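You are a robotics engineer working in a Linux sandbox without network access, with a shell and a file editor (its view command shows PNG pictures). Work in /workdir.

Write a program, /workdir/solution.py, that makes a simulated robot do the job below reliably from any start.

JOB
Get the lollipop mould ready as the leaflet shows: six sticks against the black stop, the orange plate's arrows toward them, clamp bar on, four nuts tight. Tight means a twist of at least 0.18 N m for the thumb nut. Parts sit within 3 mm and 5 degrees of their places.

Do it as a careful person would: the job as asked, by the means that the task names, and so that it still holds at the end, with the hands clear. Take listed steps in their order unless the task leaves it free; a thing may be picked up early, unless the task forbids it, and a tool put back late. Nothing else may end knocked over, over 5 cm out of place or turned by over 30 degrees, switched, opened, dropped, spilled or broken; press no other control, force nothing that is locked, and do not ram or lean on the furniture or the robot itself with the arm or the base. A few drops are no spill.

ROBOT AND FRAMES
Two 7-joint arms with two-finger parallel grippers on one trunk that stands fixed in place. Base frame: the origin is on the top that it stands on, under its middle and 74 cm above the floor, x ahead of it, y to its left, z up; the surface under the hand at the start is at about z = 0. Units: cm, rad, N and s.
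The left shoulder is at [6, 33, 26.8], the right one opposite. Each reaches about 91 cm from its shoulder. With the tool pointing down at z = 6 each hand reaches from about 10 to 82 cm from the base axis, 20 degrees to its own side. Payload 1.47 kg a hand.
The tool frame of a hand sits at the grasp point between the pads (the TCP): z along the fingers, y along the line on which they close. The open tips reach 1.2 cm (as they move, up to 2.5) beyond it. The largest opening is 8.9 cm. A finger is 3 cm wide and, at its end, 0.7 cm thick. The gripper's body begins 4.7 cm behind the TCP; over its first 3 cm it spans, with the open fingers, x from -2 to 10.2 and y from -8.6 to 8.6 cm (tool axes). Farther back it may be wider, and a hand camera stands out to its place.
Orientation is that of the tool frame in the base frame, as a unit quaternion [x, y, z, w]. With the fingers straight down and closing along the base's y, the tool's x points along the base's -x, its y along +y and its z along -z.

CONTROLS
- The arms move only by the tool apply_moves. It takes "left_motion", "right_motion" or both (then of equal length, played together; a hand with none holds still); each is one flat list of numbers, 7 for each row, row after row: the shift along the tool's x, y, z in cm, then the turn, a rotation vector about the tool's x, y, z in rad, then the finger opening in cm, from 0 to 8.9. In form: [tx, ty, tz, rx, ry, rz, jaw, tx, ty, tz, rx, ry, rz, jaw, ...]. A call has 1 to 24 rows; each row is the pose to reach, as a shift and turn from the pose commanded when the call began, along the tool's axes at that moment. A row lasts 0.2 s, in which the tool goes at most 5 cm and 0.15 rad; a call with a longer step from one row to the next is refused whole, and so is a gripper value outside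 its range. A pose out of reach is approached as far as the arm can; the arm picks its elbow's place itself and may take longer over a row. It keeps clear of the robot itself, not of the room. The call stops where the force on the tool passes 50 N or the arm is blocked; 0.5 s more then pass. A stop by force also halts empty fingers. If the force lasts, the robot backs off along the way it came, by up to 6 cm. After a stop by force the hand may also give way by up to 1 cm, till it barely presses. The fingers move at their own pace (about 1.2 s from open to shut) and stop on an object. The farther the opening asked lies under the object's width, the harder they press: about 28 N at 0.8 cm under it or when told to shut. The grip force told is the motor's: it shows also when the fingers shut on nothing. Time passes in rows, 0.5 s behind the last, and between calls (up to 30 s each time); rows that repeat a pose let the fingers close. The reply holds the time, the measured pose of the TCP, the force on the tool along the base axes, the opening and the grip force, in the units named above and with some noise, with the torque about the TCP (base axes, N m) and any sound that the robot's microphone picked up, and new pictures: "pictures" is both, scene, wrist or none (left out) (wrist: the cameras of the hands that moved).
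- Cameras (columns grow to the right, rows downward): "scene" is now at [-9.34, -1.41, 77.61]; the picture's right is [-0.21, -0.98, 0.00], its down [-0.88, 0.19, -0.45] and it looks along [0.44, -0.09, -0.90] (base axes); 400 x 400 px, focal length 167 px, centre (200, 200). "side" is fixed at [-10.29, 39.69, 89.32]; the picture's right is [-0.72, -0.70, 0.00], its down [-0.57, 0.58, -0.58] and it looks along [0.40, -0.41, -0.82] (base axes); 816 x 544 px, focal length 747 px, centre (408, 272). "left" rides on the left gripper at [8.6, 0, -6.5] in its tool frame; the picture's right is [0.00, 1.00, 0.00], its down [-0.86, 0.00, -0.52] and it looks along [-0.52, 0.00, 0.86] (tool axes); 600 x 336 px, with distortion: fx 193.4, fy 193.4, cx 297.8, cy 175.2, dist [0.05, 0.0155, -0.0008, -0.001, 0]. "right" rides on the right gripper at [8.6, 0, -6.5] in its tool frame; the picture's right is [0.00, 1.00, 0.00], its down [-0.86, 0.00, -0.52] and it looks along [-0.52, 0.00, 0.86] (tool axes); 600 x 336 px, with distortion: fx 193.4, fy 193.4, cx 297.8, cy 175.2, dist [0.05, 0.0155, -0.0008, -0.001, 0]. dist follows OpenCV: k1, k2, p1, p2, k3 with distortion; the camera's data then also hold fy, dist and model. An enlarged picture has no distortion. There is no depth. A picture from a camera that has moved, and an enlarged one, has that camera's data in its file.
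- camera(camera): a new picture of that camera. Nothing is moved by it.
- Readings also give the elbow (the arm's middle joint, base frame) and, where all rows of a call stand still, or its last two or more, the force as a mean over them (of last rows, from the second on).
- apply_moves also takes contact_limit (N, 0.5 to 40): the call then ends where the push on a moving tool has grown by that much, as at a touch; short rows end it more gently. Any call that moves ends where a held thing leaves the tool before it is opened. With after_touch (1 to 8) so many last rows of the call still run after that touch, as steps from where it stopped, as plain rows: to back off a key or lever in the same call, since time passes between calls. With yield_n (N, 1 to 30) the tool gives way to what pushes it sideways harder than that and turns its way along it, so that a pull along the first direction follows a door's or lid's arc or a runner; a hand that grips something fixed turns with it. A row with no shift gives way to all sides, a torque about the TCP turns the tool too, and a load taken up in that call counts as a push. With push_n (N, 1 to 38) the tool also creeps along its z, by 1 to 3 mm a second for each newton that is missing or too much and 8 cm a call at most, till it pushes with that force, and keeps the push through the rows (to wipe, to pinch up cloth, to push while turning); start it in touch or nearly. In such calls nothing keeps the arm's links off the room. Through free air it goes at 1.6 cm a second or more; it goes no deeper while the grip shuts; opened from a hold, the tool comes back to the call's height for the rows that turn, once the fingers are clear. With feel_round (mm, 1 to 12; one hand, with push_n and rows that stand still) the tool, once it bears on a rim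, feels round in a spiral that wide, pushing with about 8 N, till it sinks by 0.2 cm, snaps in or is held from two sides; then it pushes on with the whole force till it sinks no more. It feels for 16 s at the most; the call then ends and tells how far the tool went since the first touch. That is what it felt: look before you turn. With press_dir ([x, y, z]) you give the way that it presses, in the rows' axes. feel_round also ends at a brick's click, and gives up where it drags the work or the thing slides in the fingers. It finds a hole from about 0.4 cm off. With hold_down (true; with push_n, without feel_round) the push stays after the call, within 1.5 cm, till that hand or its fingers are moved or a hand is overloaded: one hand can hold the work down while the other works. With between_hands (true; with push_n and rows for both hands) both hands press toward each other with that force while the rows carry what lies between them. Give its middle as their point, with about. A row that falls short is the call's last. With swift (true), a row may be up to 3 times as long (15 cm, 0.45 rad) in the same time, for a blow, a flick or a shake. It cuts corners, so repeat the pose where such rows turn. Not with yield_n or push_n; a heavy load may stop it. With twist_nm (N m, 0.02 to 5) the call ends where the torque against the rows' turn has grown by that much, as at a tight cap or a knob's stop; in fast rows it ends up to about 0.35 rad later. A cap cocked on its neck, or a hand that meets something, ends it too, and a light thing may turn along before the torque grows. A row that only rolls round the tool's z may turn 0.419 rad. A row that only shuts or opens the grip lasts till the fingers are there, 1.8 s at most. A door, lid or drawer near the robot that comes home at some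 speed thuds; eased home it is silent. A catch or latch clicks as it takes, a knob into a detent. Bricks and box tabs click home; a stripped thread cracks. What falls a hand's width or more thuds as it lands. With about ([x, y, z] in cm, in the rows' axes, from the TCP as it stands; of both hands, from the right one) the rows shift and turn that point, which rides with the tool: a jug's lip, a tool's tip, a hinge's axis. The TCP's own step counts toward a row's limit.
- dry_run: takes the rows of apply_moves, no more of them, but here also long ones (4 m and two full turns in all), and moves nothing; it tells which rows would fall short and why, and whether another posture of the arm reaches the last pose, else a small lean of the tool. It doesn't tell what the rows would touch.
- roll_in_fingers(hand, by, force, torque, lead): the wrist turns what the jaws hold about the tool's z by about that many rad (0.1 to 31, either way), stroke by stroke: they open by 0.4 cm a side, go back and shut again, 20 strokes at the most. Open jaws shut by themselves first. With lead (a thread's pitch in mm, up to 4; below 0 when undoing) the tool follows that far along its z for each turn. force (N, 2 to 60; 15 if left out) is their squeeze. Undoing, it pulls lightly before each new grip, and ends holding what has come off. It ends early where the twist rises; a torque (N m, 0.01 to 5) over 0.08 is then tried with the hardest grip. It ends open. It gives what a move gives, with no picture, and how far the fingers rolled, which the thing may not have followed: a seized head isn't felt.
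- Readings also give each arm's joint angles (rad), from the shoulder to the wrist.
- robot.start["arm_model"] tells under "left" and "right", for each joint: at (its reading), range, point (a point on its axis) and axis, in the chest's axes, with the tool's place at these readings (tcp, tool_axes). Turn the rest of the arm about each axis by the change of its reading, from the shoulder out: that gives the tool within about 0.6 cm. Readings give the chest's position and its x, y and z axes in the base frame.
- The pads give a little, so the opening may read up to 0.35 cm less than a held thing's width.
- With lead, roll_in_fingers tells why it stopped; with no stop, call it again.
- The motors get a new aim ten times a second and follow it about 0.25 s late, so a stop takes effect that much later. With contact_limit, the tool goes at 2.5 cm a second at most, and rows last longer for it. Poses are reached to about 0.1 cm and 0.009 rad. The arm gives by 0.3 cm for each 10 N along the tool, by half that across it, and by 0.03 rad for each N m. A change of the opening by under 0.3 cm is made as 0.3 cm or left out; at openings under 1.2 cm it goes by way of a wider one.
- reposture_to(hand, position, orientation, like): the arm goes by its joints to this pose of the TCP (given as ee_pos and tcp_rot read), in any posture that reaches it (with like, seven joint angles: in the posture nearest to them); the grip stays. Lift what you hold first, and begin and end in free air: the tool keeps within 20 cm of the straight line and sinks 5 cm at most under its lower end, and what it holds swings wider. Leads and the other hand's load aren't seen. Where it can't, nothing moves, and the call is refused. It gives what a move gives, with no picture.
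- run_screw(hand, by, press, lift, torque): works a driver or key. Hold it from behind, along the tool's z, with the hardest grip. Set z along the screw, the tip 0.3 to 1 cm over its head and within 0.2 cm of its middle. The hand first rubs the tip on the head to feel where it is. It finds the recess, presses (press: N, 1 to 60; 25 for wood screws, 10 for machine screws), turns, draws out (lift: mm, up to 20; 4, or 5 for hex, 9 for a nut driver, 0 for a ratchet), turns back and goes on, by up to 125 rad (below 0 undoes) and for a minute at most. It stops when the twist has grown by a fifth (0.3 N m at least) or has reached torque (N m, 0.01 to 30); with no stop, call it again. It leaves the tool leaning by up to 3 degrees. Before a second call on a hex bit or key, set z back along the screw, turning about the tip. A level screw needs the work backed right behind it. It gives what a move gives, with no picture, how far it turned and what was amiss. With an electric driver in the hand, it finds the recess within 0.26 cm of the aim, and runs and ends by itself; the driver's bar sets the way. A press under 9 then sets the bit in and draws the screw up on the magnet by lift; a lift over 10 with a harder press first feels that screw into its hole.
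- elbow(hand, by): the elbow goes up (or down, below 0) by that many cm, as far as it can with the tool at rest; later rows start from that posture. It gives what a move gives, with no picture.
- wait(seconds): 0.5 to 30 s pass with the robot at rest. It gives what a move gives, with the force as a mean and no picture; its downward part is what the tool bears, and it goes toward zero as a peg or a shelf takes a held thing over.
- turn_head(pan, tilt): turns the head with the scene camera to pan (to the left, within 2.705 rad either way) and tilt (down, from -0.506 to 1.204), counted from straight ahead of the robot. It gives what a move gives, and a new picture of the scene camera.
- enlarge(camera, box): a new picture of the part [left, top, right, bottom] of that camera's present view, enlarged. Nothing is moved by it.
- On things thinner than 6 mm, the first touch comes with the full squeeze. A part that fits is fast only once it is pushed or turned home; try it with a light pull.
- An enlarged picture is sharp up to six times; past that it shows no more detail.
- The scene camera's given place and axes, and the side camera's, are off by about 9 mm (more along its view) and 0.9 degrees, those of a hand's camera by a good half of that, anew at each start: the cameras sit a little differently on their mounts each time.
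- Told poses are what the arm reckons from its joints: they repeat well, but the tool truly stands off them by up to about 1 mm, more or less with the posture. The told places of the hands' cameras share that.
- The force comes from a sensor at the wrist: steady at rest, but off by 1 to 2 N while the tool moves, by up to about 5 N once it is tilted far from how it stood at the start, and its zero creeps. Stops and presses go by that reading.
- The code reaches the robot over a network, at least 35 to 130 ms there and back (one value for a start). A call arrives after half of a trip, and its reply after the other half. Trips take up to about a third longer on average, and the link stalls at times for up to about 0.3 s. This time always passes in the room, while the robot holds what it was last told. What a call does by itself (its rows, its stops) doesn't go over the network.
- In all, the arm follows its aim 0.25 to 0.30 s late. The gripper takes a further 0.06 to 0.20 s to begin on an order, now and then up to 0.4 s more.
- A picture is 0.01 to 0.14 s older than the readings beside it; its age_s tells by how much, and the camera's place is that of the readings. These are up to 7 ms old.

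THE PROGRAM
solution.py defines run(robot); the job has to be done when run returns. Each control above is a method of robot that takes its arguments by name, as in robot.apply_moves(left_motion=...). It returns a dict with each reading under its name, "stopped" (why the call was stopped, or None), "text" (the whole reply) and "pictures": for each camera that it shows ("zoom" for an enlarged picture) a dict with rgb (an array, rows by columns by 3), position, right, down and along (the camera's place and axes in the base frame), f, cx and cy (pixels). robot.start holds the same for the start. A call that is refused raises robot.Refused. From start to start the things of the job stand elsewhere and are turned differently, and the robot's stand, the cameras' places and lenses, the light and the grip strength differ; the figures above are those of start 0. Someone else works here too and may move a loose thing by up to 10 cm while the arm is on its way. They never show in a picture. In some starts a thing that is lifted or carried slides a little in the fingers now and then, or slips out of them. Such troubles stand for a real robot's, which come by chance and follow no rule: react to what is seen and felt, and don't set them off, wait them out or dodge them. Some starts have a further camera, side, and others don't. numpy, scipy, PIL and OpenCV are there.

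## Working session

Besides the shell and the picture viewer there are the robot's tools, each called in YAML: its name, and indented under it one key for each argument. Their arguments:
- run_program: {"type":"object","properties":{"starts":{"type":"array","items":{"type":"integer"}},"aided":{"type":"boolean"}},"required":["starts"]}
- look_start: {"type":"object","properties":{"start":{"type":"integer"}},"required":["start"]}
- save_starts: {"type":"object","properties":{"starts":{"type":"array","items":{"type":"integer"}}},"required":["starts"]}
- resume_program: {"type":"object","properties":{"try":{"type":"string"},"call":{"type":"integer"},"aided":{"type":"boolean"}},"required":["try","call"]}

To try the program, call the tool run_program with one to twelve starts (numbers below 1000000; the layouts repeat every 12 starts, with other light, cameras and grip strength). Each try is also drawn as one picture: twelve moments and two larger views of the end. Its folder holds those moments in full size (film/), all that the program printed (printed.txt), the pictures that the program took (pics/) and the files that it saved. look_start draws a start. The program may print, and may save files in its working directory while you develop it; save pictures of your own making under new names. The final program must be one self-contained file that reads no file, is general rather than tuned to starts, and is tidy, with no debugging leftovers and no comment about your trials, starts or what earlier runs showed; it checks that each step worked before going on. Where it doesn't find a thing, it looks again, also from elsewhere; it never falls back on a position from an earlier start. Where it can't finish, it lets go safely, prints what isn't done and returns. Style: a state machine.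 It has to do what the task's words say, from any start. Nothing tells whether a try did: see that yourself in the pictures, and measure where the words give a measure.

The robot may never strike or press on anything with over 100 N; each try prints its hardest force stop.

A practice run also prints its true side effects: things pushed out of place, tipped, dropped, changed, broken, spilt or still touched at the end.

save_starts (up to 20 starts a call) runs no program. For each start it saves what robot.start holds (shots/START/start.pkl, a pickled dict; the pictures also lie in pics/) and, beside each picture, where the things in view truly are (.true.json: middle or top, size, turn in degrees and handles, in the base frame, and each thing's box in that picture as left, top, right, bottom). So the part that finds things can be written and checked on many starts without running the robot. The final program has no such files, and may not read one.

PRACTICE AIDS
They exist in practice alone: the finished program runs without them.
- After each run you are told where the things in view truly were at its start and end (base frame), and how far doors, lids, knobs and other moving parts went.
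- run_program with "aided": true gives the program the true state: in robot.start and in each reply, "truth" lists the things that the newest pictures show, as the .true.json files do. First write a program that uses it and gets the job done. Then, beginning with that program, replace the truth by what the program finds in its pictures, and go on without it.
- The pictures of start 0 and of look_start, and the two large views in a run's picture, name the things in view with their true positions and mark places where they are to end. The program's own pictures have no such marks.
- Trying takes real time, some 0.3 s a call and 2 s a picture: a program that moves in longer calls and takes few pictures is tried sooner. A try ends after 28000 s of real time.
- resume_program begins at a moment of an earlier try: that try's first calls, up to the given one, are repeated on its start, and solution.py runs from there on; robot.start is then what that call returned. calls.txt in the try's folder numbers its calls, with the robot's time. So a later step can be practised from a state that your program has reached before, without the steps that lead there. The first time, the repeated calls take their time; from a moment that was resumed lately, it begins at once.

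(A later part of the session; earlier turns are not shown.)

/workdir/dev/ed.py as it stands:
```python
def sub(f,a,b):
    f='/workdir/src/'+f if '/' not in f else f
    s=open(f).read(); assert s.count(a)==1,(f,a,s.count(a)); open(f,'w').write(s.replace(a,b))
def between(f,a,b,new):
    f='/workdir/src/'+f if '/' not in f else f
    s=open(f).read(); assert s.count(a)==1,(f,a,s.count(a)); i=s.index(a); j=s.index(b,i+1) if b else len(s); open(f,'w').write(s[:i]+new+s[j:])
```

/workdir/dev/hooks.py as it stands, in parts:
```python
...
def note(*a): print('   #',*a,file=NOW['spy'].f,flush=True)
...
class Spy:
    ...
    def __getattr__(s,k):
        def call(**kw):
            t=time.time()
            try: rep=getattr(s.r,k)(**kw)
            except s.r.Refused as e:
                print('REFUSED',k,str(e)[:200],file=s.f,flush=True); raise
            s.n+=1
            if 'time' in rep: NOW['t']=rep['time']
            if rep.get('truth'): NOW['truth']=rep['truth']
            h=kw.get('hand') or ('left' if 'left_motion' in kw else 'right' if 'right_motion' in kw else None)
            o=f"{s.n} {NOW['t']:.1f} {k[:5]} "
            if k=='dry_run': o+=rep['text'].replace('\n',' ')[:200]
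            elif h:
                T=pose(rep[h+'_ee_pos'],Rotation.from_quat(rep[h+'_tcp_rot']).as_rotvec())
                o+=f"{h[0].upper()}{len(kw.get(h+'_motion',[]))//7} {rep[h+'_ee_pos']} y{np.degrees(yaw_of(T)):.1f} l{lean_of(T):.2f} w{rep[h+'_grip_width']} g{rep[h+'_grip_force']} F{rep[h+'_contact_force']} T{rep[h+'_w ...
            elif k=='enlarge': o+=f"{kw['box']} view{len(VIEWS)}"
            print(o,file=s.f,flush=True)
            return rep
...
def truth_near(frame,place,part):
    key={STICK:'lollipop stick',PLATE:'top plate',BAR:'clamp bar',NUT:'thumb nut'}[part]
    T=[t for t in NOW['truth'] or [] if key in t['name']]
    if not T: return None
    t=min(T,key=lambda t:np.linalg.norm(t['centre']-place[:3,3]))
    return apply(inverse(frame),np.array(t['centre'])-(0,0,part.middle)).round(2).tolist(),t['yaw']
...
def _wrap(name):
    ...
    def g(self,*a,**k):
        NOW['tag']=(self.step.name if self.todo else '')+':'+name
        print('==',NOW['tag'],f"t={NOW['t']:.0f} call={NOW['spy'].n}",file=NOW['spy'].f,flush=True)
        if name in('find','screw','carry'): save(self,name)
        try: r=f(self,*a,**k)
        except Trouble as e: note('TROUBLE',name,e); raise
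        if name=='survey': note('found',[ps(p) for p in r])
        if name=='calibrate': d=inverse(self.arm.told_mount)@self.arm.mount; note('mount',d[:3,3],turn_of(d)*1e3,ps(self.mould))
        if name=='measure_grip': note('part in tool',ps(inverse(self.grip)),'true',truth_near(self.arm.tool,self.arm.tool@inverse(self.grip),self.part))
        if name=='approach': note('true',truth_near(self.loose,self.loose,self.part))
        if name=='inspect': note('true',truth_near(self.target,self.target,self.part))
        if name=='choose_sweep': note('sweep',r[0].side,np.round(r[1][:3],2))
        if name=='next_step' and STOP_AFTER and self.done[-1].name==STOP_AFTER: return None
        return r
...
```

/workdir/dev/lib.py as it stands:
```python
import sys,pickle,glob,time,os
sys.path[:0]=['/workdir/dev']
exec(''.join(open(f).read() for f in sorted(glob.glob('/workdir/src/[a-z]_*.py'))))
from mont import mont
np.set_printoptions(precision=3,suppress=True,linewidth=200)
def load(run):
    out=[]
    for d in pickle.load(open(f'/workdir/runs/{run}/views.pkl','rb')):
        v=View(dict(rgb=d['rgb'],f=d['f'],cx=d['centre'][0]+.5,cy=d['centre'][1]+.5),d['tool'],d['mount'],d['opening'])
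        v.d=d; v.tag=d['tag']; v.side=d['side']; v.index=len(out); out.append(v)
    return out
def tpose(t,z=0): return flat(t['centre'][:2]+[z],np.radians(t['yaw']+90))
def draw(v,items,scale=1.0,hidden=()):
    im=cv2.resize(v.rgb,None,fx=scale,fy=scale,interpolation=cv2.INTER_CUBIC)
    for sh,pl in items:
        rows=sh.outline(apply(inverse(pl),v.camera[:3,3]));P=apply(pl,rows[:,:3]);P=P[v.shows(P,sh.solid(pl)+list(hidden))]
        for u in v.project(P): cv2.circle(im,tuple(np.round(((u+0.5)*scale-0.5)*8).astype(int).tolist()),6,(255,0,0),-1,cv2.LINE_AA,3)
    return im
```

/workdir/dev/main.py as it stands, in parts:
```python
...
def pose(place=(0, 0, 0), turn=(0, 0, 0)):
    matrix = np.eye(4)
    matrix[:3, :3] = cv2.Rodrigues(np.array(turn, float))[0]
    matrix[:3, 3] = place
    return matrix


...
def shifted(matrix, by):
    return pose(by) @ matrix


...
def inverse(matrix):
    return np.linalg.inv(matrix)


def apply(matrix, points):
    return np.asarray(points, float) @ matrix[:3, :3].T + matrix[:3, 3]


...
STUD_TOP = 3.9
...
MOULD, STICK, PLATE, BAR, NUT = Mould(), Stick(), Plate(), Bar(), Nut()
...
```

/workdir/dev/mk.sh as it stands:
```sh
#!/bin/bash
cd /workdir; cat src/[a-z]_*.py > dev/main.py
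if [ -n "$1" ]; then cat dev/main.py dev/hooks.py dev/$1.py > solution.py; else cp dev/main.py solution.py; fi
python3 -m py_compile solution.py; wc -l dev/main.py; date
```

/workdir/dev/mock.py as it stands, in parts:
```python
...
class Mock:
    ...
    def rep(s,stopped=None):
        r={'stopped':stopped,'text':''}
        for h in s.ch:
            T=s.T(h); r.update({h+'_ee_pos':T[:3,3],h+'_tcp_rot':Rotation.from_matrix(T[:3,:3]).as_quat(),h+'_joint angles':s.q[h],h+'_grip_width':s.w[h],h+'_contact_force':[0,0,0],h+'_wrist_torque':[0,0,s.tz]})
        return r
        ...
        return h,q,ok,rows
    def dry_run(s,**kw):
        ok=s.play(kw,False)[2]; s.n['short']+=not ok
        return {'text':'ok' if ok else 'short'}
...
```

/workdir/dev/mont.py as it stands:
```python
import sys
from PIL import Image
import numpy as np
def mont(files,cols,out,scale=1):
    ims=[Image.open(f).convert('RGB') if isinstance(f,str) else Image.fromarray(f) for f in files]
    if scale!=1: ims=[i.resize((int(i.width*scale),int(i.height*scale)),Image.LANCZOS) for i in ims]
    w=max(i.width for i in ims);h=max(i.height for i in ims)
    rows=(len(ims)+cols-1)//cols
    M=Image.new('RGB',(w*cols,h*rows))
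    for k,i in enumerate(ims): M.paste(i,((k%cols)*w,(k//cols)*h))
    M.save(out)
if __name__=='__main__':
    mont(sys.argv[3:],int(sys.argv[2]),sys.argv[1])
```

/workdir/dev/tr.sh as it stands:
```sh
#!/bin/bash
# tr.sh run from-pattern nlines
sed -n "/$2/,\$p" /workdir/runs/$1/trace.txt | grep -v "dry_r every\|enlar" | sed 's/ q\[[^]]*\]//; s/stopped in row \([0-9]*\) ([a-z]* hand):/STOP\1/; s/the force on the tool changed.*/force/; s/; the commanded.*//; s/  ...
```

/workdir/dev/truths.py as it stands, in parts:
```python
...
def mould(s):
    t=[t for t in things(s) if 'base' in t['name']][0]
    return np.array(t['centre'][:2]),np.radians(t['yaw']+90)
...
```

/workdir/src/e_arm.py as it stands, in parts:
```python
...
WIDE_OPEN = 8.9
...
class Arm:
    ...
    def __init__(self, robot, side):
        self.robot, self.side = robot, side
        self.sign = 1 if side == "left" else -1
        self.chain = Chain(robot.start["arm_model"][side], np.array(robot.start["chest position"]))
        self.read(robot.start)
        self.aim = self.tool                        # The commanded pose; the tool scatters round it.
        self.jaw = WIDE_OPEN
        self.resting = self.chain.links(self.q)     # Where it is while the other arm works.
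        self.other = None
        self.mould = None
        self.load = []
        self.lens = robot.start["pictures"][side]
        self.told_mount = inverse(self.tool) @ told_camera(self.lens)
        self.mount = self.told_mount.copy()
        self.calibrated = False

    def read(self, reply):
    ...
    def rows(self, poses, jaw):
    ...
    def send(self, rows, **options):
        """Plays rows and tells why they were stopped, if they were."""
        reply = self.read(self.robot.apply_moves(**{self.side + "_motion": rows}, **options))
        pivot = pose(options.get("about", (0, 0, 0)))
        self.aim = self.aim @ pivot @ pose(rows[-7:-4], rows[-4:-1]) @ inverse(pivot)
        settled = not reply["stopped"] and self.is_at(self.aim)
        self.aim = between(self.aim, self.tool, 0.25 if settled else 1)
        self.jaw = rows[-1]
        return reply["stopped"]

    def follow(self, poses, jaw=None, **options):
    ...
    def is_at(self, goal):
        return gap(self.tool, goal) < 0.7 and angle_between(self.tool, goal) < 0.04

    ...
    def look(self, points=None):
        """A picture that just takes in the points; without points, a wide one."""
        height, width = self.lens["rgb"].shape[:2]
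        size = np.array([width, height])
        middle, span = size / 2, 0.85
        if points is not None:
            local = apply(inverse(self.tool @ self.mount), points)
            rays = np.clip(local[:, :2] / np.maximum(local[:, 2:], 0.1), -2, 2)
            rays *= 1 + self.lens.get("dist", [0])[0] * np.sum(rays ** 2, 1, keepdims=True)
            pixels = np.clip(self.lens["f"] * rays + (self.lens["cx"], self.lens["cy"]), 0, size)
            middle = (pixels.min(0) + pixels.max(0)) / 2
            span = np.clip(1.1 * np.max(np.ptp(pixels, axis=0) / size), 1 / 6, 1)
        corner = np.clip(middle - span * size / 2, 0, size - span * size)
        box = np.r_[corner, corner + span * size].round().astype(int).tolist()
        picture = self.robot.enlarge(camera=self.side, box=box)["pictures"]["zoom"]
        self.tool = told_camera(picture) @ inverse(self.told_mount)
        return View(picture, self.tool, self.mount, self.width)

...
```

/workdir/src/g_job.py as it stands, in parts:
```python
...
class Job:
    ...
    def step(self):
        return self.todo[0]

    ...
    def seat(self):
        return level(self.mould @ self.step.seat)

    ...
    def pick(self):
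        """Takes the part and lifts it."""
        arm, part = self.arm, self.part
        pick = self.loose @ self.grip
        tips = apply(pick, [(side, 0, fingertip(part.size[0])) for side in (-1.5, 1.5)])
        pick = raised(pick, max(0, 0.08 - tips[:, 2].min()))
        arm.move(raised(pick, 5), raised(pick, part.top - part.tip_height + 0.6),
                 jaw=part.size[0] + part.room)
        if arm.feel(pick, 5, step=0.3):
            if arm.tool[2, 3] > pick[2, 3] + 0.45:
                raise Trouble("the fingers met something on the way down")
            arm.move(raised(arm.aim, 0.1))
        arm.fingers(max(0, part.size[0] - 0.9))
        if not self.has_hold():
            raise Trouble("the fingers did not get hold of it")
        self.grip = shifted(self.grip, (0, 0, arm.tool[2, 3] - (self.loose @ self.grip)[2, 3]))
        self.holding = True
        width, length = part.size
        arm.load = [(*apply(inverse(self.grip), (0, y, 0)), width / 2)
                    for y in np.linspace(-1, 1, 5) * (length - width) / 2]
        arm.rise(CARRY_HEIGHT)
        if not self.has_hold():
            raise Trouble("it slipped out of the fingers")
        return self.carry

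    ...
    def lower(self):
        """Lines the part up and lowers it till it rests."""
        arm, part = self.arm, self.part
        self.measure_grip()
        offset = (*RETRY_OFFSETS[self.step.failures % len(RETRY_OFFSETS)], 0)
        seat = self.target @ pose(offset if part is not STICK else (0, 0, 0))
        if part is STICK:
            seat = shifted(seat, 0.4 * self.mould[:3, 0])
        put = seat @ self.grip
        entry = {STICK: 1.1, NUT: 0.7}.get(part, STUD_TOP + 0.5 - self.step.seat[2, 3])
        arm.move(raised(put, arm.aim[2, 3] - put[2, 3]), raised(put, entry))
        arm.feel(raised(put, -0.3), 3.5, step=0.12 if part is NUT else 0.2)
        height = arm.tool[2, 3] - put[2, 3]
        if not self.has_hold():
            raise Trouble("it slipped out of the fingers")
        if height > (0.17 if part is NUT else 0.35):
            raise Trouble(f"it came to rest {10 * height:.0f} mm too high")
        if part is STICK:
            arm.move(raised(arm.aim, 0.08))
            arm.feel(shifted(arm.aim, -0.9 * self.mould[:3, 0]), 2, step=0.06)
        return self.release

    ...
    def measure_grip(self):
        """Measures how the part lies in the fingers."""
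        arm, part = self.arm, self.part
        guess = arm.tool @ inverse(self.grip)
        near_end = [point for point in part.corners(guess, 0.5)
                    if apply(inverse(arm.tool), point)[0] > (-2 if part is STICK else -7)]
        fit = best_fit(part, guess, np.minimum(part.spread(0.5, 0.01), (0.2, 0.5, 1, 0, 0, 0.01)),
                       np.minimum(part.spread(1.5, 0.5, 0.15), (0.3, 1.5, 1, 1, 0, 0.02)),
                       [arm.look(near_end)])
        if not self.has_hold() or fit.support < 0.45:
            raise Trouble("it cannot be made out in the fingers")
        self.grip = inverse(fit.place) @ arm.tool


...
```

```bash
cd /workdir/dev && cat > w7.py <<'E'
from lib import *
ims=[]
for run in ['013_start24','013_start27','013_start31','013_start34']:
    V=[v for v in load(run) if v.tag.endswith('measure_grip')]
    for v in V[:1]+V[-1:]:
        f=v.d['fits'][0]
        ims.append(draw(v,[(STICK,f['place'])])[:,150:450])
mont(ims,4,'m1.png')
E
python3 w7.py; grep -h "part in tool" ../runs/013*/trace.txt
```

```text
   # part in tool [-0.43, 0.04, 1.84] y90.0 p-0.362 r0.000 true ([0.18, 0.0, 1.85], -91.0)
   # part in tool [-0.05, 0.03, 1.99] y89.6 p-0.362 r-0.002 true ([0.15, 0.02, 1.87], -88.0)
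   # part in tool [-0.17, 0.04, 1.95] y89.8 p-0.362 r-0.001 true ([0.11, 0.01, 1.93], -88.0)
   # part in tool [0.23, 0.03, 1.93] y90.1 p-0.000 r0.000 true ([-0.1, 0.08, 1.89], -92.0)
   # part in tool [-0.17, 0.03, 1.87] y90.0 p-0.001 r0.000 true ([-0.22, 0.1, 1.91], -92.0)
   # part in tool [-0.15, 0.03, 1.89] y90.0 p-0.001 r-0.000 true ([-0.18, 0.11, 1.86], -92.0)
   # part in tool [0.03, 0.03, 1.89] y90.0 p-0.000 r-0.000 true ([-0.19, 0.15, 1.92], -92.0)
   # part in tool [-0.22, 0.04, 1.83] y89.8 p-0.059 r-0.000 true ([-0.2, 0.08, 1.97], -92.0)
   # part in tool [-0.21, 0.04, 1.82] y89.8 p-0.059 r-0.000 true ([-0.17, 0.11, 1.91], -93.0)
   # part in tool [-0.21, 0.04, 1.82] y89.8 p-0.059 r-0.000 true ([-0.24, 0.11, 1.93], -93.0)
   # part in tool [-0.05, -0.07, 1.93] y90.0 p0.001 r0.002 true ([-0.26, 0.01, 1.77], -83.0)
   # part in tool [0.25, -0.05, 2.03] y90.2 p-0.203 r0.000 true ([-0.35, 0.02, 1.85], -83.0)
   # part in tool [0.75, -0.04, 2.13] y90.1 p-0.203 r-0.000 true ([-0.34, 0.05, 1.86], -79.0)
   # part in tool [1.13, -0.04, 2.21] y90.1 p-0.203 r0.000 true ([-0.37, 0.01, 1.84], -79.0)
   # part in tool [0.06, -0.22, 1.75] y90.0 p-0.051 r-0.000 true ([0.09, -0.39, 1.86], -96.0)
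   # part in tool [0.07, -0.21, 1.75] y90.0 p-0.051 r-0.000 true ([0.19, -0.32, 1.89], -96.0)
   # part in tool [0.1, -0.21, 1.76] y89.9 p-0.051 r-0.001 true ([0.17, -0.34, 1.89], -96.0)
```

View /workdir/dev/m1.png

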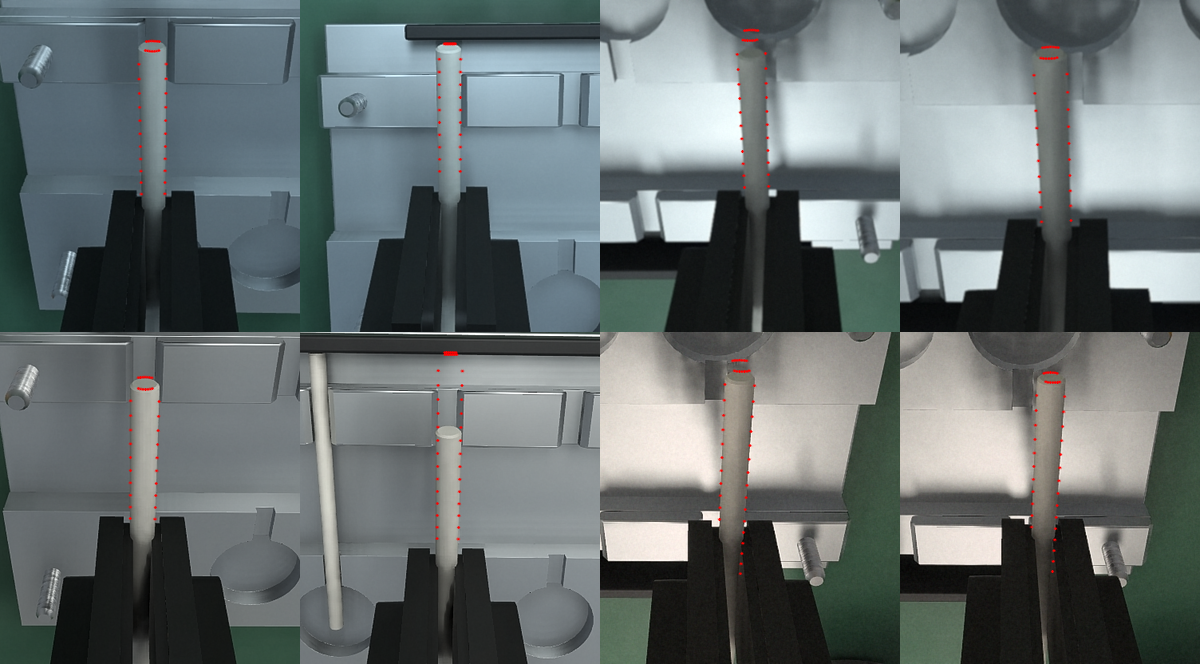

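```bash
cd /workdir && dev/tr.sh 013_start34 "stick 1:calibrate" 64 | grep -v "^==" | cut -c1-150; grep -h "# mount" runs/013*/trace.txt runs/011*/trace.txt runs/010*/trace.txt
```

```text
11 19.6 L3 [20.4,15.67,16.44] y-5.6 l0.31 w8.87 g0.1 F[0.4,0.1,0.3] T[-0.01,0.03,0.01] 
   # fit mould [2] sup 0.89 [20.11, 15.42, 1.02] y-5.5 p-0.000 r-0.001 d [3.0, -0.1, 10.2, -0.4, 0.9, -0.0]
14 22.3 L8 [17.89,7.06,13.51] y46.3 l0.00 w8.87 g0.0 F[0.1,-0.2,0.0] T[0.03,0.02,0.0] 
   # fit mould [3] sup 0.92 [19.49, 15.43, 0.05] y-5.5 p0.002 r0.001 d [-7.9, -0.6, 0.5, 2.5, -0.6, -0.3]
17 24.6 L7 [19.3,14.74,13.66] y97.5 l0.00 w8.87 g0.0 F[-0.1,-0.2,0.1] T[0.03,-0.01,0.01] 
   # fit mould [4] sup 0.94 [19.84, 14.59, 0.0] y-5.7 p-0.003 r-0.005 d [-0.4, -0.3, -0.0, -3.5, 4.3, 1.1]
19 28.2 repos L0 [17.93,9.21,13.7] y154.8 l0.25 w8.87 g0.0 F[0.2,0.0,0.0] T[0.01,0.04,0.0] 
   # fit mould [5] sup 0.92 [19.96, 14.61, 0.03] y-5.5 p-0.003 r-0.003 d [0.7, 0.3, 0.3, -2.9, 2.7, 0.5]
   # mount [-0.88 -0.33  0.97] [ 1.53  1.8  -3.48] [19.89, 14.62, -0.03] y-5.3 p-0.001 r-0.001
21 33.4 repos L0 [30.02,14.05,26.98] y17.4 l0.40 w8.87 g0.1 F[0.3,-0.1,0.0] T[0.01,0.05,-0.01] 
24 34.7 L2 [23.86,7.94,27.04] y17.0 l0.40 w8.87 g0.2 F[0.2,0.1,0.2] T[-0.01,0.04,0.01] 
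26 38.5 repos L0 [29.93,42.03,26.96] y28.7 l0.40 w8.87 g0.1 F[0.3,-0.1,0.1] T[0.02,0.05,0.0] 
29 39.9 L2 [24.07,35.96,26.99] y28.8 l0.40 w8.87 g0.0 F[0.1,-0.1,0.0] T[0.02,0.02,0.0] 
   # found ['[35.15, 48.48, 1.88] y86.0', '[34.65, 41.26, 1.87] y86.0 p-0.000 r0.000', '[34.44, 37.66, 1.82] y86.1 p0.000 r-0.000', '[35.42, 52.12, 1.
31 44.0 L1 [24.07,35.97,26.98] y28.7 l0.40 w2.01 g0.1 F[0.2,0.0,0.0] T[0.01,0.03,0.01] 
32 47.3 repos L0 [34.7,41.3,11.98] y175.9 l-0.00 w2.01 g0.2 F[0.2,0.0,-0.1] T[0.01,0.02,0.0] 
34 48.4 L2 [34.95,46.28,11.98] y175.8 l0.00 w2.01 g0.1 F[0.2,0.0,0.1] T[0.01,0.03,0.0] 
   # fit stick [10, 11] sup 0.96 [34.7, 41.18, 1.92] y86.1 d [-0.8, -0.6, 0.5, -0.0, -0.0, 2.6]
   # fit stick [10, 11] sup 0.97 [34.71, 41.18, 1.93] y86.2 p-0.005 r-0.000 d [-0.8, -0.7, 0.6, -5.0, 0.0, 3.6]
   # true ([0.12, 0.01, -0.02], -94.0)
36 49.8 L3 [34.63,41.14,5.26] y176.3 l-0.00 w2.01 g0.1 F[0.4,0.1,-0.1] T[-0.02,0.06,0.0] 
37 51.5 L5 [34.7,41.18,3.86] y176.3 l0.00 w2.01 g0.1 F[0.3,0.0,0.0] T[0.0,0.04,0.0] 
38 52.9 L1 [34.69,41.18,3.85] y176.3 l0.00 w0.47 g26.7 F[0.2,0.0,-0.1] T[0.0,0.03,0.0] 
39 54.0 L2 [34.68,41.21,8.56] y176.3 l0.00 w0.47 g26.0 F[0.2,0.0,-0.1] T[0.0,0.03,0.0] 
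41 57.2 L12 [31.22,20.94,8.55] y179.2 l0.00 w0.47 g26.3 F[0.3,-0.1,-0.1] T[0.03,0.04,0.0] 
42 60.0 L11 [17.98,4.72,8.57] y174.4 l0.00 w0.47 g26.2 F[0.0,0.0,0.2] T[-0.01,0.01,0.0] 
   # fit mould [12] sup 0.89 [19.83, 14.61, -0.04] y-5.3 p-0.003 r-0.001 d [-0.5, -0.1, -0.1, -3.0, 1.4, 0.4]
   # fit mould [12] sup 0.89 [19.83, 14.61, -0.04] y-5.3 p-0.003 r-0.001 d [-0.5, -0.1, -0.1, -3.0, 1.4, 0.4]
   # fit stick [13] sup 0.77 [18.16, 4.59, 6.62] y84.7 d [2.0, -3.0, 0.0, 0.0, 0.0, 4.9]
   # fit stick [13] sup 0.87 [17.95, 4.63, 6.81] y84.4 p0.051 r-0.000 d [2.1, -0.9, 1.9, 51.2, 0.0, 0.1]
   # part in tool [0.06, -0.22, 1.75] y90.0 p-0.051 r-0.000 true ([0.09, -0.39, 1.86], -96.0)
45 61.4 L2 [18.26,4.5,4.87] y174.5 l0.05 w0.47 g25.6 F[0.2,0.1,-0.1] T[-0.01,0.04,0.0] 
46 62.8 L8 [18.25,4.48,4.59] y174.5 l0.05 w0.47 g26.3 F[0.2,-0.1,0.3] T[0.01,0.05,0.0] STOP4 force
   # TROUBLE lower it came to rest 9 mm too high
47 63.8 L2 [18.24,4.54,8.59] y174.5 l0.05 w0.47 g26.0 F[0.1,-0.2,0.1] T[0.04,0.03,0.0] 
49 64.8 L1 [17.79,4.57,8.63] y175.1 l0.05 w0.47 g26.3 F[0.3,0.1,-0.1] T[-0.01,0.05,0.0] 
   # fit mould [14] sup 0.89 [19.82, 14.64, -0.06] y-5.3 p-0.003 r-0.001 d [-0.1, 0.3, -0.2, -3.3, 0.9, 0.2]
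   # fit mould [14] sup 0.89 [19.82, 14.64, -0.06] y-5.3 p-0.003 r-0.001 d [-0.1, 0.3, -0.2, -3.3, 0.9, 0.2]
   # fit stick [15] sup 0.84 [17.87, 4.5, 6.83] y85.0 p0.001 r-0.001 d [-0.0, -0.1, -0.0, 0.0, 0.0, 0.5]
   # fit stick [15] sup 0.86 [17.86, 4.5, 6.82] y85.0 p0.004 r-0.001 d [-0.0, -0.0, -0.1, 2.7, 0.0, 0.2]
   # part in tool [0.07, -0.21, 1.75] y90.0 p-0.051 r-0.000 true ([0.19, -0.32, 1.89], -96.0)
52 66.3 L2 [18.21,4.52,4.78] y174.7 l0.05 w0.47 g26.0 F[0.0,0.0,-0.3] T[0.0,0.03,0.0] 
53 67.6 L7 [18.25,4.53,4.57] y174.8 l0.05 w0.47 g26.0 F[0.4,0.0,-0.2] T[0.0,0.06,0.0] STOP3 force
   # TROUBLE lower it came to rest 8 mm too high
54 68.6 L2 [18.22,4.54,8.61] y174.7 l0.05 w0.47 g26.5 F[0.3,-0.1,-0.3] T[0.02,0.04,0.0] 
56 69.6 L1 [17.83,4.58,8.58] y174.7 l0.05 w0.47 g26.2 F[0.3,-0.1,-0.2] T[0.01,0.04,0.0] 
   # fit mould [16] sup 0.90 [19.82, 14.64, -0.03] y-5.3 p-0.003 r-0.001 d [-0.0, -0.0, 0.3, -3.1, 1.2, -0.3]
   # fit mould [16] sup 0.90 [19.82, 14.64, -0.03] y-5.3 p-0.003 r-0.001 d [-0.0, -0.0, 0.3, -3.1, 1.2, -0.3]
   # mount [ 0.27  0.11 -0.31] [ 10.44 -11.21  -6.41] [18.65, -8.42, 0.03] y-1.5 p0.001 r0.000
   # mount [ 0.57 -0.06 -0.48] [-1.55 -7.67  5.09] [14.49, -11.16, -0.04] y-2.0 p-0.000 r-0.001
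   # mount [-0.2  -0.36  0.32] [ 2.95  9.38 -3.35] [24.9, -10.1, 0.01] y7.3 p0.001 r-0.002
   # mount [-0.88 -0.33  0.97] [ 1.53  1.8  -3.48] [19.89, 14.62, -0.03] y-5.3 p-0.001 r-0.001
   # mount [ 0.17  0.06 -0.3 ] [10.86 -8.79 -9.36] [18.57, -8.5, 0.01] y-1.4 p0.000 r-0.001
   # mount [ 0.52 -0.08 -0.55] [-1.18 -7.71  5.87] [14.42, -11.2, -0.02] y-2.0 p-0.001 r-0.001
   # mount [-0.15  0.61 -0.08] [ 4.88 -0.32 -0.38] [14.44, -11.19, 0.1] y-2.2 p-0.002 r-0.002
   # mount [-0.14 -0.26  0.38] [ 4.63  9.84 -3.62] [24.97, -10.02, 0.02] y7.3 p-0.000 r-0.002
   # mount [-0.67 -0.32  1.03] [ 1.   -0.05 -1.06] [19.93, 14.73, -0.05] y-5.5 p-0.001 r-0.001
   # mount [ 0.22  0.02 -0.33] [  9.71 -10.58  -8.23] [18.58, -8.51, 0.01] y-1.5 p0.000 r-0.000
   # mount [-1.15  0.1  -0.86] [-1.44 -3.08  2.9 ] [18.56, -8.5, -0.01] y-1.4 p-0.000 r0.000
   # mount [-0.18 -0.24  0.39] [ 5.51 11.88 -6.1 ] [24.98, -10.0, 0.02] y7.5 p-0.000 r-0.002
   # mount [-0.67 -0.36  1.03] [-0.94 -0.33 -0.95] [19.93, 14.72, -0.04] y-5.5 p0.001 r-0.001
```

```bash
cd /workdir/dev && python3 - <<'E'
from ed import *
sub('e_arm.py','''        settled = not reply["stopped"] and self.is_at(self.aim)
        self.aim = between(self.aim, self.tool, 0.25 if settled else 1)
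        self.jaw = rows[-1]
        return reply["stopped"]
''','''        if reply["stopped"] or not self.is_at(self.aim):
            self.aim = self.tool
        self.jaw, self.still = rows[-1], False
        return reply["stopped"]

    def settle(self):
        """Lets the arm come to rest, and takes up any drift between its aim and its pose."""
        if not self.still:
            self.read(self.robot.wait(seconds=0.5))
            self.aim, self.still = between(self.aim, self.tool, 0.3), True
''')
sub('e_arm.py','''        self.aim = self.tool
        if reply["stopped"] or not self.is_at(goal):''','''        self.aim, self.still = self.tool, False
        if reply["stopped"] or not self.is_at(goal):''')
sub('e_arm.py','''        self.jaw = WIDE_OPEN
''','''        self.jaw, self.still = WIDE_OPEN, False
''')
sub('e_arm.py','''        height, width = self.lens["rgb"].shape[:2]
''','''        self.settle()
        height, width = self.lens["rgb"].shape[:2]
''')
sub('g_job.py','''        self.grip = shifted(self.grip, (0, 0, arm.tool[2, 3] - (self.loose @ self.grip)[2, 3]))
''','''        x, _, z = apply(inverse(self.loose @ self.grip), arm.tool[:3, 3])
        self.grip = self.grip @ pose((x, 0, z))
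''')
sub('g_job.py','''        self.measure_grip()
''','''        if part is not STICK:
            self.measure_grip()
''')
sub('g_job.py','0.4 * self.mould[:3, 0])','0.25 * self.mould[:3, 0])')
sub('g_job.py','''        entry = {STICK: 1.1, NUT: 0.7}.get(part, STUD_TOP + 0.5 - self.step.seat[2, 3])''','''        entry = {STICK: 1.3, NUT: 0.9}.get(part, STUD_TOP + 0.7 - self.step.seat[2, 3])''')
sub('g_job.py','if height > (0.17 if part is NUT else 0.35):','if height > {STICK: 0.9, NUT: 0.17}.get(part, 0.9):')
sub('g_job.py','-0.9 * self.mould[:3, 0]','-0.8 * self.mould[:3, 0]')
sub('g_job.py','''                    if apply(inverse(arm.tool), point)[0] > (-2 if part is STICK else -7)]''','''                    if apply(inverse(arm.tool), point)[0] > -7]''')
sub('/workdir/dev/hooks.py',"        if name=='approach':","        if name=='track_mould' and self.holding: note('grip',inverse(self.grip)[:3,3].round(2).tolist(),'true',truth_near(self.arm.tool,self.arm.tool@inverse(self.grip),self.part))\n        if name=='approach':")
sub('/workdir/dev/hooks.py',"            elif k=='enlarge':","            elif k=='wait': return rep\n            elif k=='enlarge':")
sub('/workdir/dev/mock.py',"    def dry_run(","    def wait(s,seconds): s.t+=seconds; return s.rep()\n    def dry_run(")
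E
cd ..; python3 dev/mock.py 0; dev/mk.sh t_dev
```

```text
The mould is ready.
0 sim 686 cpu 6 {'r': 32, 'a': 359, 'short': 0} sL sL sL sL sL sL oR cR0.5 nL [L0 4.9] nL [L0 3.1] nL [L0 4.9] nL-0.3 [L0 4.2]
1416 dev/main.py
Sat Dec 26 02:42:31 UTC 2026
```

run_program:
  starts: [24,34,27,31]
  aided: true

```text
start 24: the program ran to its end; ended at 784 s after 618 calls; force stops 0; side effects: none; picture: runs/014_start24/film.png
truly, at the start (base frame, cm): lollipop mould base middle [18.7, -8.5, 2.0], turned -91.0 degrees; lollipop stick middle [32.4, 24.1, 1.9], turned -80.0 degrees; lollipop stick middle [33.0, 20.6, 1.9], turned -80.0 degrees; lollipop stick middle [33.7, 17.0, 1.9], turned -80.0 degrees; lollipop stick middle [34.3, 13.5, 1.9], turned -80.0 degrees; lollipop stick middle [34.9, 9.9, 1.9], turned -80.0 degrees; lollipop stick middle [35.6, 6.4, 1.9], turned -80.0 degrees; mould top plate middle [31.6, -43.6, 1.9], turned -114.0 degrees; clamp bar middle [24.3, -40.3, 1.8], turned -114.0 degrees; thumb nut middle [30.4, 30.5, 0.8], turned -100.0 degrees; thumb nut middle [16.9, 14.9, 0.8], turned -102.0 degrees; thumb nut middle [19.2, 9.8, 0.8], turned -81.0 degrees; thumb nut middle [35.3, -2.0, 0.8], turned -116.0 degrees; mould leaflet middle [52.0, -7.2, 13.3], turned -90.0 degrees; stick rest middle [34.0, 15.2, 1.1], turned -80.0 degrees; cocoa butter tub middle [63.5, 23.5, 4.8], turned -90.0 degrees
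truly, at the end (base frame, cm): lollipop mould base middle [18.8, -8.4, 2.0], turned -91.0 degrees; lollipop stick middle [18.0, 1.7, 2.0], turned -92.0 degrees; lollipop stick middle [17.9, -2.3, 2.0], turned 88.0 degrees; lollipop stick middle [17.7, -6.3, 2.0], turned -92.0 degrees; lollipop stick middle [17.6, -10.3, 2.0], turned -92.0 degrees; lollipop stick middle [17.5, -14.3, 2.0], turned -92.0 degrees; lollipop stick middle [17.4, -18.3, 2.0], turned -92.0 degrees; mould top plate middle [22.4, -8.5, 2.5], turned -91.0 degrees; clamp bar middle [14.7, -8.4, 2.6], turned -92.0 degrees; thumb nut middle [30.4, 30.5, 0.8], turned -100.0 degrees; thumb nut middle [16.9, 14.9, 0.8], turned -102.0 degrees; thumb nut middle [22.8, 4.6, 3.7], turned -24.0 degrees; thumb nut middle [14.3, -21.4, 3.7], turned 17.0 degrees; milk powder tub middle [63.5, -62.0, 4.8], turned -90.0 degrees; plate rest middle [27.9, -42.0, 0.7], turned -114.0 degrees; icing sugar tub middle [63.5, -43.5, 4.8], turned -90.0 degrees
stick 3: it does not sit right
orange plate: the right hand was stopped on its way
orange plate: it came to rest 14 mm too high
clamp bar: it came to rest 17 mm too high
clamp bar: it came to rest 17 mm too high
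nut 2: the stud cannot be made out
nut 2: it came to rest 3 mm too high
nut 2: the nut does not get tight
Not done: nut 2, nut 3, nut 4
sim 784s real 1011s

start 34: the program ran to its end; ended at 330 s after 270 calls; force stops 0; side effects: none; picture: runs/014_start34/film.png
truly, at the start (base frame, cm): lollipop mould base middle [20.1, 14.8, 2.0], turned -96.0 degrees; lollipop stick middle [35.8, 55.6, 1.9], turned -94.0 degrees; lollipop stick middle [35.5, 52.1, 1.9], turned -94.0 degrees; lollipop stick middle [35.3, 48.5, 1.9], turned -94.0 degrees; lollipop stick middle [35.0, 44.9, 1.9], turned -94.0 degrees; lollipop stick middle [34.7, 41.3, 1.9], turned -94.0 degrees; lollipop stick middle [34.5, 37.7, 1.9], turned -94.0 degrees; mould top plate middle [22.1, -18.9, 1.9], turned -91.0 degrees; clamp bar middle [14.1, -18.9, 1.8], turned -91.0 degrees; thumb nut middle [19.0, 48.4, 0.8], turned -72.0 degrees; thumb nut middle [16.7, 35.5, 0.8], turned -68.0 degrees; thumb nut middle [18.9, 42.1, 0.8], turned -109.0 degrees; thumb nut middle [31.7, 25.3, 0.8], turned -88.0 degrees; mould leaflet middle [52.8, 18.1, 13.3], turned -92.0 degrees; icing sugar tub middle [63.5, -18.5, 4.8], turned -90.0 degrees; plate rest middle [18.1, -18.9, 0.7], turned -91.0 degrees
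truly, at the end (base frame, cm): lollipop mould base middle [20.1, 14.8, 2.0], turned -96.0 degrees; lollipop stick middle [19.6, 20.8, 2.0], turned 84.0 degrees; lollipop stick middle [19.2, 16.9, 2.0], turned 84.0 degrees; lollipop stick middle [18.8, 12.8, 2.0], turned -96.0 degrees; lollipop stick middle [18.4, 8.9, 2.0], turned 84.0 degrees; lollipop stick middle [18.1, 4.9, 2.0], turned -96.0 degrees; lollipop stick middle [20.0, 24.8, 2.0], turned 84.0 degrees; mould top plate middle [22.0, -18.8, 1.9], turned -90.0 degrees; clamp bar middle [14.1, -18.9, 1.8], turned -91.0 degrees; thumb nut middle [19.0, 48.4, 0.8], turned -72.0 degrees; thumb nut middle [16.7, 35.5, 0.8], turned -68.0 degrees; thumb nut middle [18.9, 42.1, 0.8], turned -109.0 degrees; thumb nut middle [31.7, 25.3, 0.8], turned -88.0 degrees; stick rest middle [35.1, 46.3, 1.1], turned -94.0 degrees; sprinkles tub middle [63.5, 67.0, 4.8], turned -90.0 degrees; cocoa butter tub middle [63.5, 48.5, 4.8], turned -90.0 degrees
orange plate: it came to rest 17 mm too high
orange plate: it came to rest 19 mm too high
orange plate: it came to rest 19 mm too high
Not done: orange plate, clamp bar, nut 1, nut 2, nut 3, nut 4
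sim 330s real 305s

start 27: the program ran to its end; ended at 525 s after 404 calls; force stops 0; side effects: none; picture: runs/014_start27/film.png
truly, at the start (base frame, cm): lollipop mould base middle [14.6, -11.2, 2.0], turned -92.0 degrees; lollipop stick middle [33.9, 24.5, 1.9], turned -98.0 degrees; lollipop stick middle [33.4, 21.0, 1.9], turned -98.0 degrees; lollipop stick middle [32.8, 17.4, 1.9], turned -98.0 degrees; lollipop stick middle [32.3, 13.8, 1.9], turned -98.0 degrees; lollipop stick middle [31.8, 10.3, 1.9], turned -98.0 degrees; lollipop stick middle [31.3, 6.7, 1.9], turned -98.0 degrees; mould top plate middle [31.3, -45.2, 1.9], turned -82.0 degrees; clamp bar middle [23.3, -46.3, 1.8], turned -82.0 degrees; thumb nut middle [22.8, 28.1, 0.8], turned -113.0 degrees; thumb nut middle [6.0, 11.8, 0.8], turned -51.0 degrees; thumb nut middle [14.7, 9.2, 0.8], turned -101.0 degrees; thumb nut middle [21.6, 9.3, 0.8], turned -98.0 degrees; mould leaflet middle [50.2, -9.6, 13.3], turned -90.0 degrees; stick rest middle [32.6, 15.6, 1.1], turned -98.0 degrees; cocoa butter tub middle [58.5, 23.5, 4.8], turned -90.0 degrees
truly, at the end (base frame, cm): lollipop mould base middle [14.7, -11.2, 2.0], turned -92.0 degrees; lollipop stick middle [14.0, -1.1, 2.0], turned 88.0 degrees; lollipop stick middle [13.7, -9.2, 2.0], turned -93.0 degrees; lollipop stick middle [13.8, -5.1, 2.0], turned 88.0 degrees; lollipop stick middle [13.5, -13.1, 2.0], turned -92.0 degrees; lollipop stick middle [13.3, -17.1, 2.0], turned -92.0 degrees; lollipop stick middle [13.2, -21.1, 2.0], turned -92.0 degrees; mould top plate middle [18.4, -11.3, 2.5], turned -92.0 degrees; clamp bar middle [10.6, -11.1, 2.6], turned 88.0 degrees; thumb nut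 middle [22.8, 28.1, 0.8], turned -113.0 degrees; thumb nut middle [6.0, 11.8, 0.8], turned -51.0 degrees; thumb nut middle [14.7, 9.2, 0.8], turned -100.0 degrees; thumb nut middle [18.9, 1.7, 3.7], turned -85.0 degrees; milk powder tub middle [58.5, -62.0, 4.8], turned -90.0 degrees; plate rest middle [27.3, -45.7, 0.7], turned -82.0 degrees; icing sugar tub middle [58.5, -43.5, 4.8], turned -90.0 degrees
nut 2: the left hand was stopped on its way
nut 2: the left hand was stopped on its way
nut 2: the left hand was stopped on its way
Not done: nut 2, nut 3, nut 4
sim 525s real 603s

start 31: the program ran to its end; ended at 316 s after 270 calls; force stops 0; side effects: none; picture: runs/014_start31/film.png
truly, at the start (base frame, cm): lollipop mould base middle [25.3, -9.9, 2.0], turned -83.0 degrees; lollipop stick middle [37.6, 29.6, 1.9], turned -82.0 degrees; lollipop stick middle [38.1, 26.1, 1.9], turned -82.0 degrees; lollipop stick middle [38.6, 22.5, 1.9], turned -82.0 degrees; lollipop stick middle [39.1, 18.9, 1.9], turned -82.0 degrees; lollipop stick middle [39.6, 15.4, 1.9], turned -82.0 degrees; lollipop stick middle [40.2, 11.8, 1.9], turned -82.0 degrees; mould top plate middle [28.8, -45.7, 1.9], turned -66.0 degrees; clamp bar middle [21.5, -49.0, 1.8], turned -66.0 degrees; thumb nut middle [21.1, 32.1, 0.8], turned -63.0 degrees; thumb nut middle [23.3, 23.8, 0.8], turned -66.0 degrees; thumb nut middle [20.3, 14.7, 0.8], turned -99.0 degrees; thumb nut middle [22.0, 9.7, 0.8], turned -69.0 degrees; mould leaflet middle [61.9, -10.2, 13.3], turned -93.0 degrees; stick rest middle [38.9, 20.7, 1.1], turned -82.0 degrees; sprinkles tub middle [68.5, 42.0, 4.8], turned -90.0 degrees
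truly, at the end (base frame, cm): lollipop mould base middle [25.3, -9.9, 2.0], turned -83.0 degrees; lollipop stick middle [22.9, -0.2, 2.0], turned -83.0 degrees; lollipop stick middle [23.5, -4.2, 2.0], turned -83.0 degrees; lollipop stick middle [24.1, -8.1, 2.0], turned -82.0 degrees; lollipop stick middle [24.5, -12.1, 2.0], turned -82.0 degrees; lollipop stick middle [25.0, -16.0, 2.0], turned -82.0 degrees; lollipop stick middle [25.6, -20.0, 2.0], turned -83.0 degrees; mould top plate middle [28.7, -45.6, 1.9], turned -66.0 degrees; clamp bar middle [21.5, -49.0, 1.8], turned -66.0 degrees; thumb nut middle [21.1, 32.1, 0.8], turned -63.0 degrees; thumb nut middle [23.3, 23.8, 0.8], turned -66.0 degrees; thumb nut middle [20.3, 14.7, 0.8], turned -99.0 degrees; thumb nut middle [22.0, 9.7, 0.8], turned -69.0 degrees; plate rest middle [25.2, -47.4, 0.7], turned -66.0 degrees; blue plug middle [30.6, 88.5, 0.6], turned -90.0 degrees; milk powder tub middle [68.5, -62.0, 4.8], turned -90.0 degrees
orange plate: it came to rest 18 mm too high
orange plate: it came to rest 11 mm too high
orange plate: it came to rest 18 mm too high
Not done: orange plate, clamp bar, nut 1, nut 2, nut 3, nut 4
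sim 316s real 286s
```

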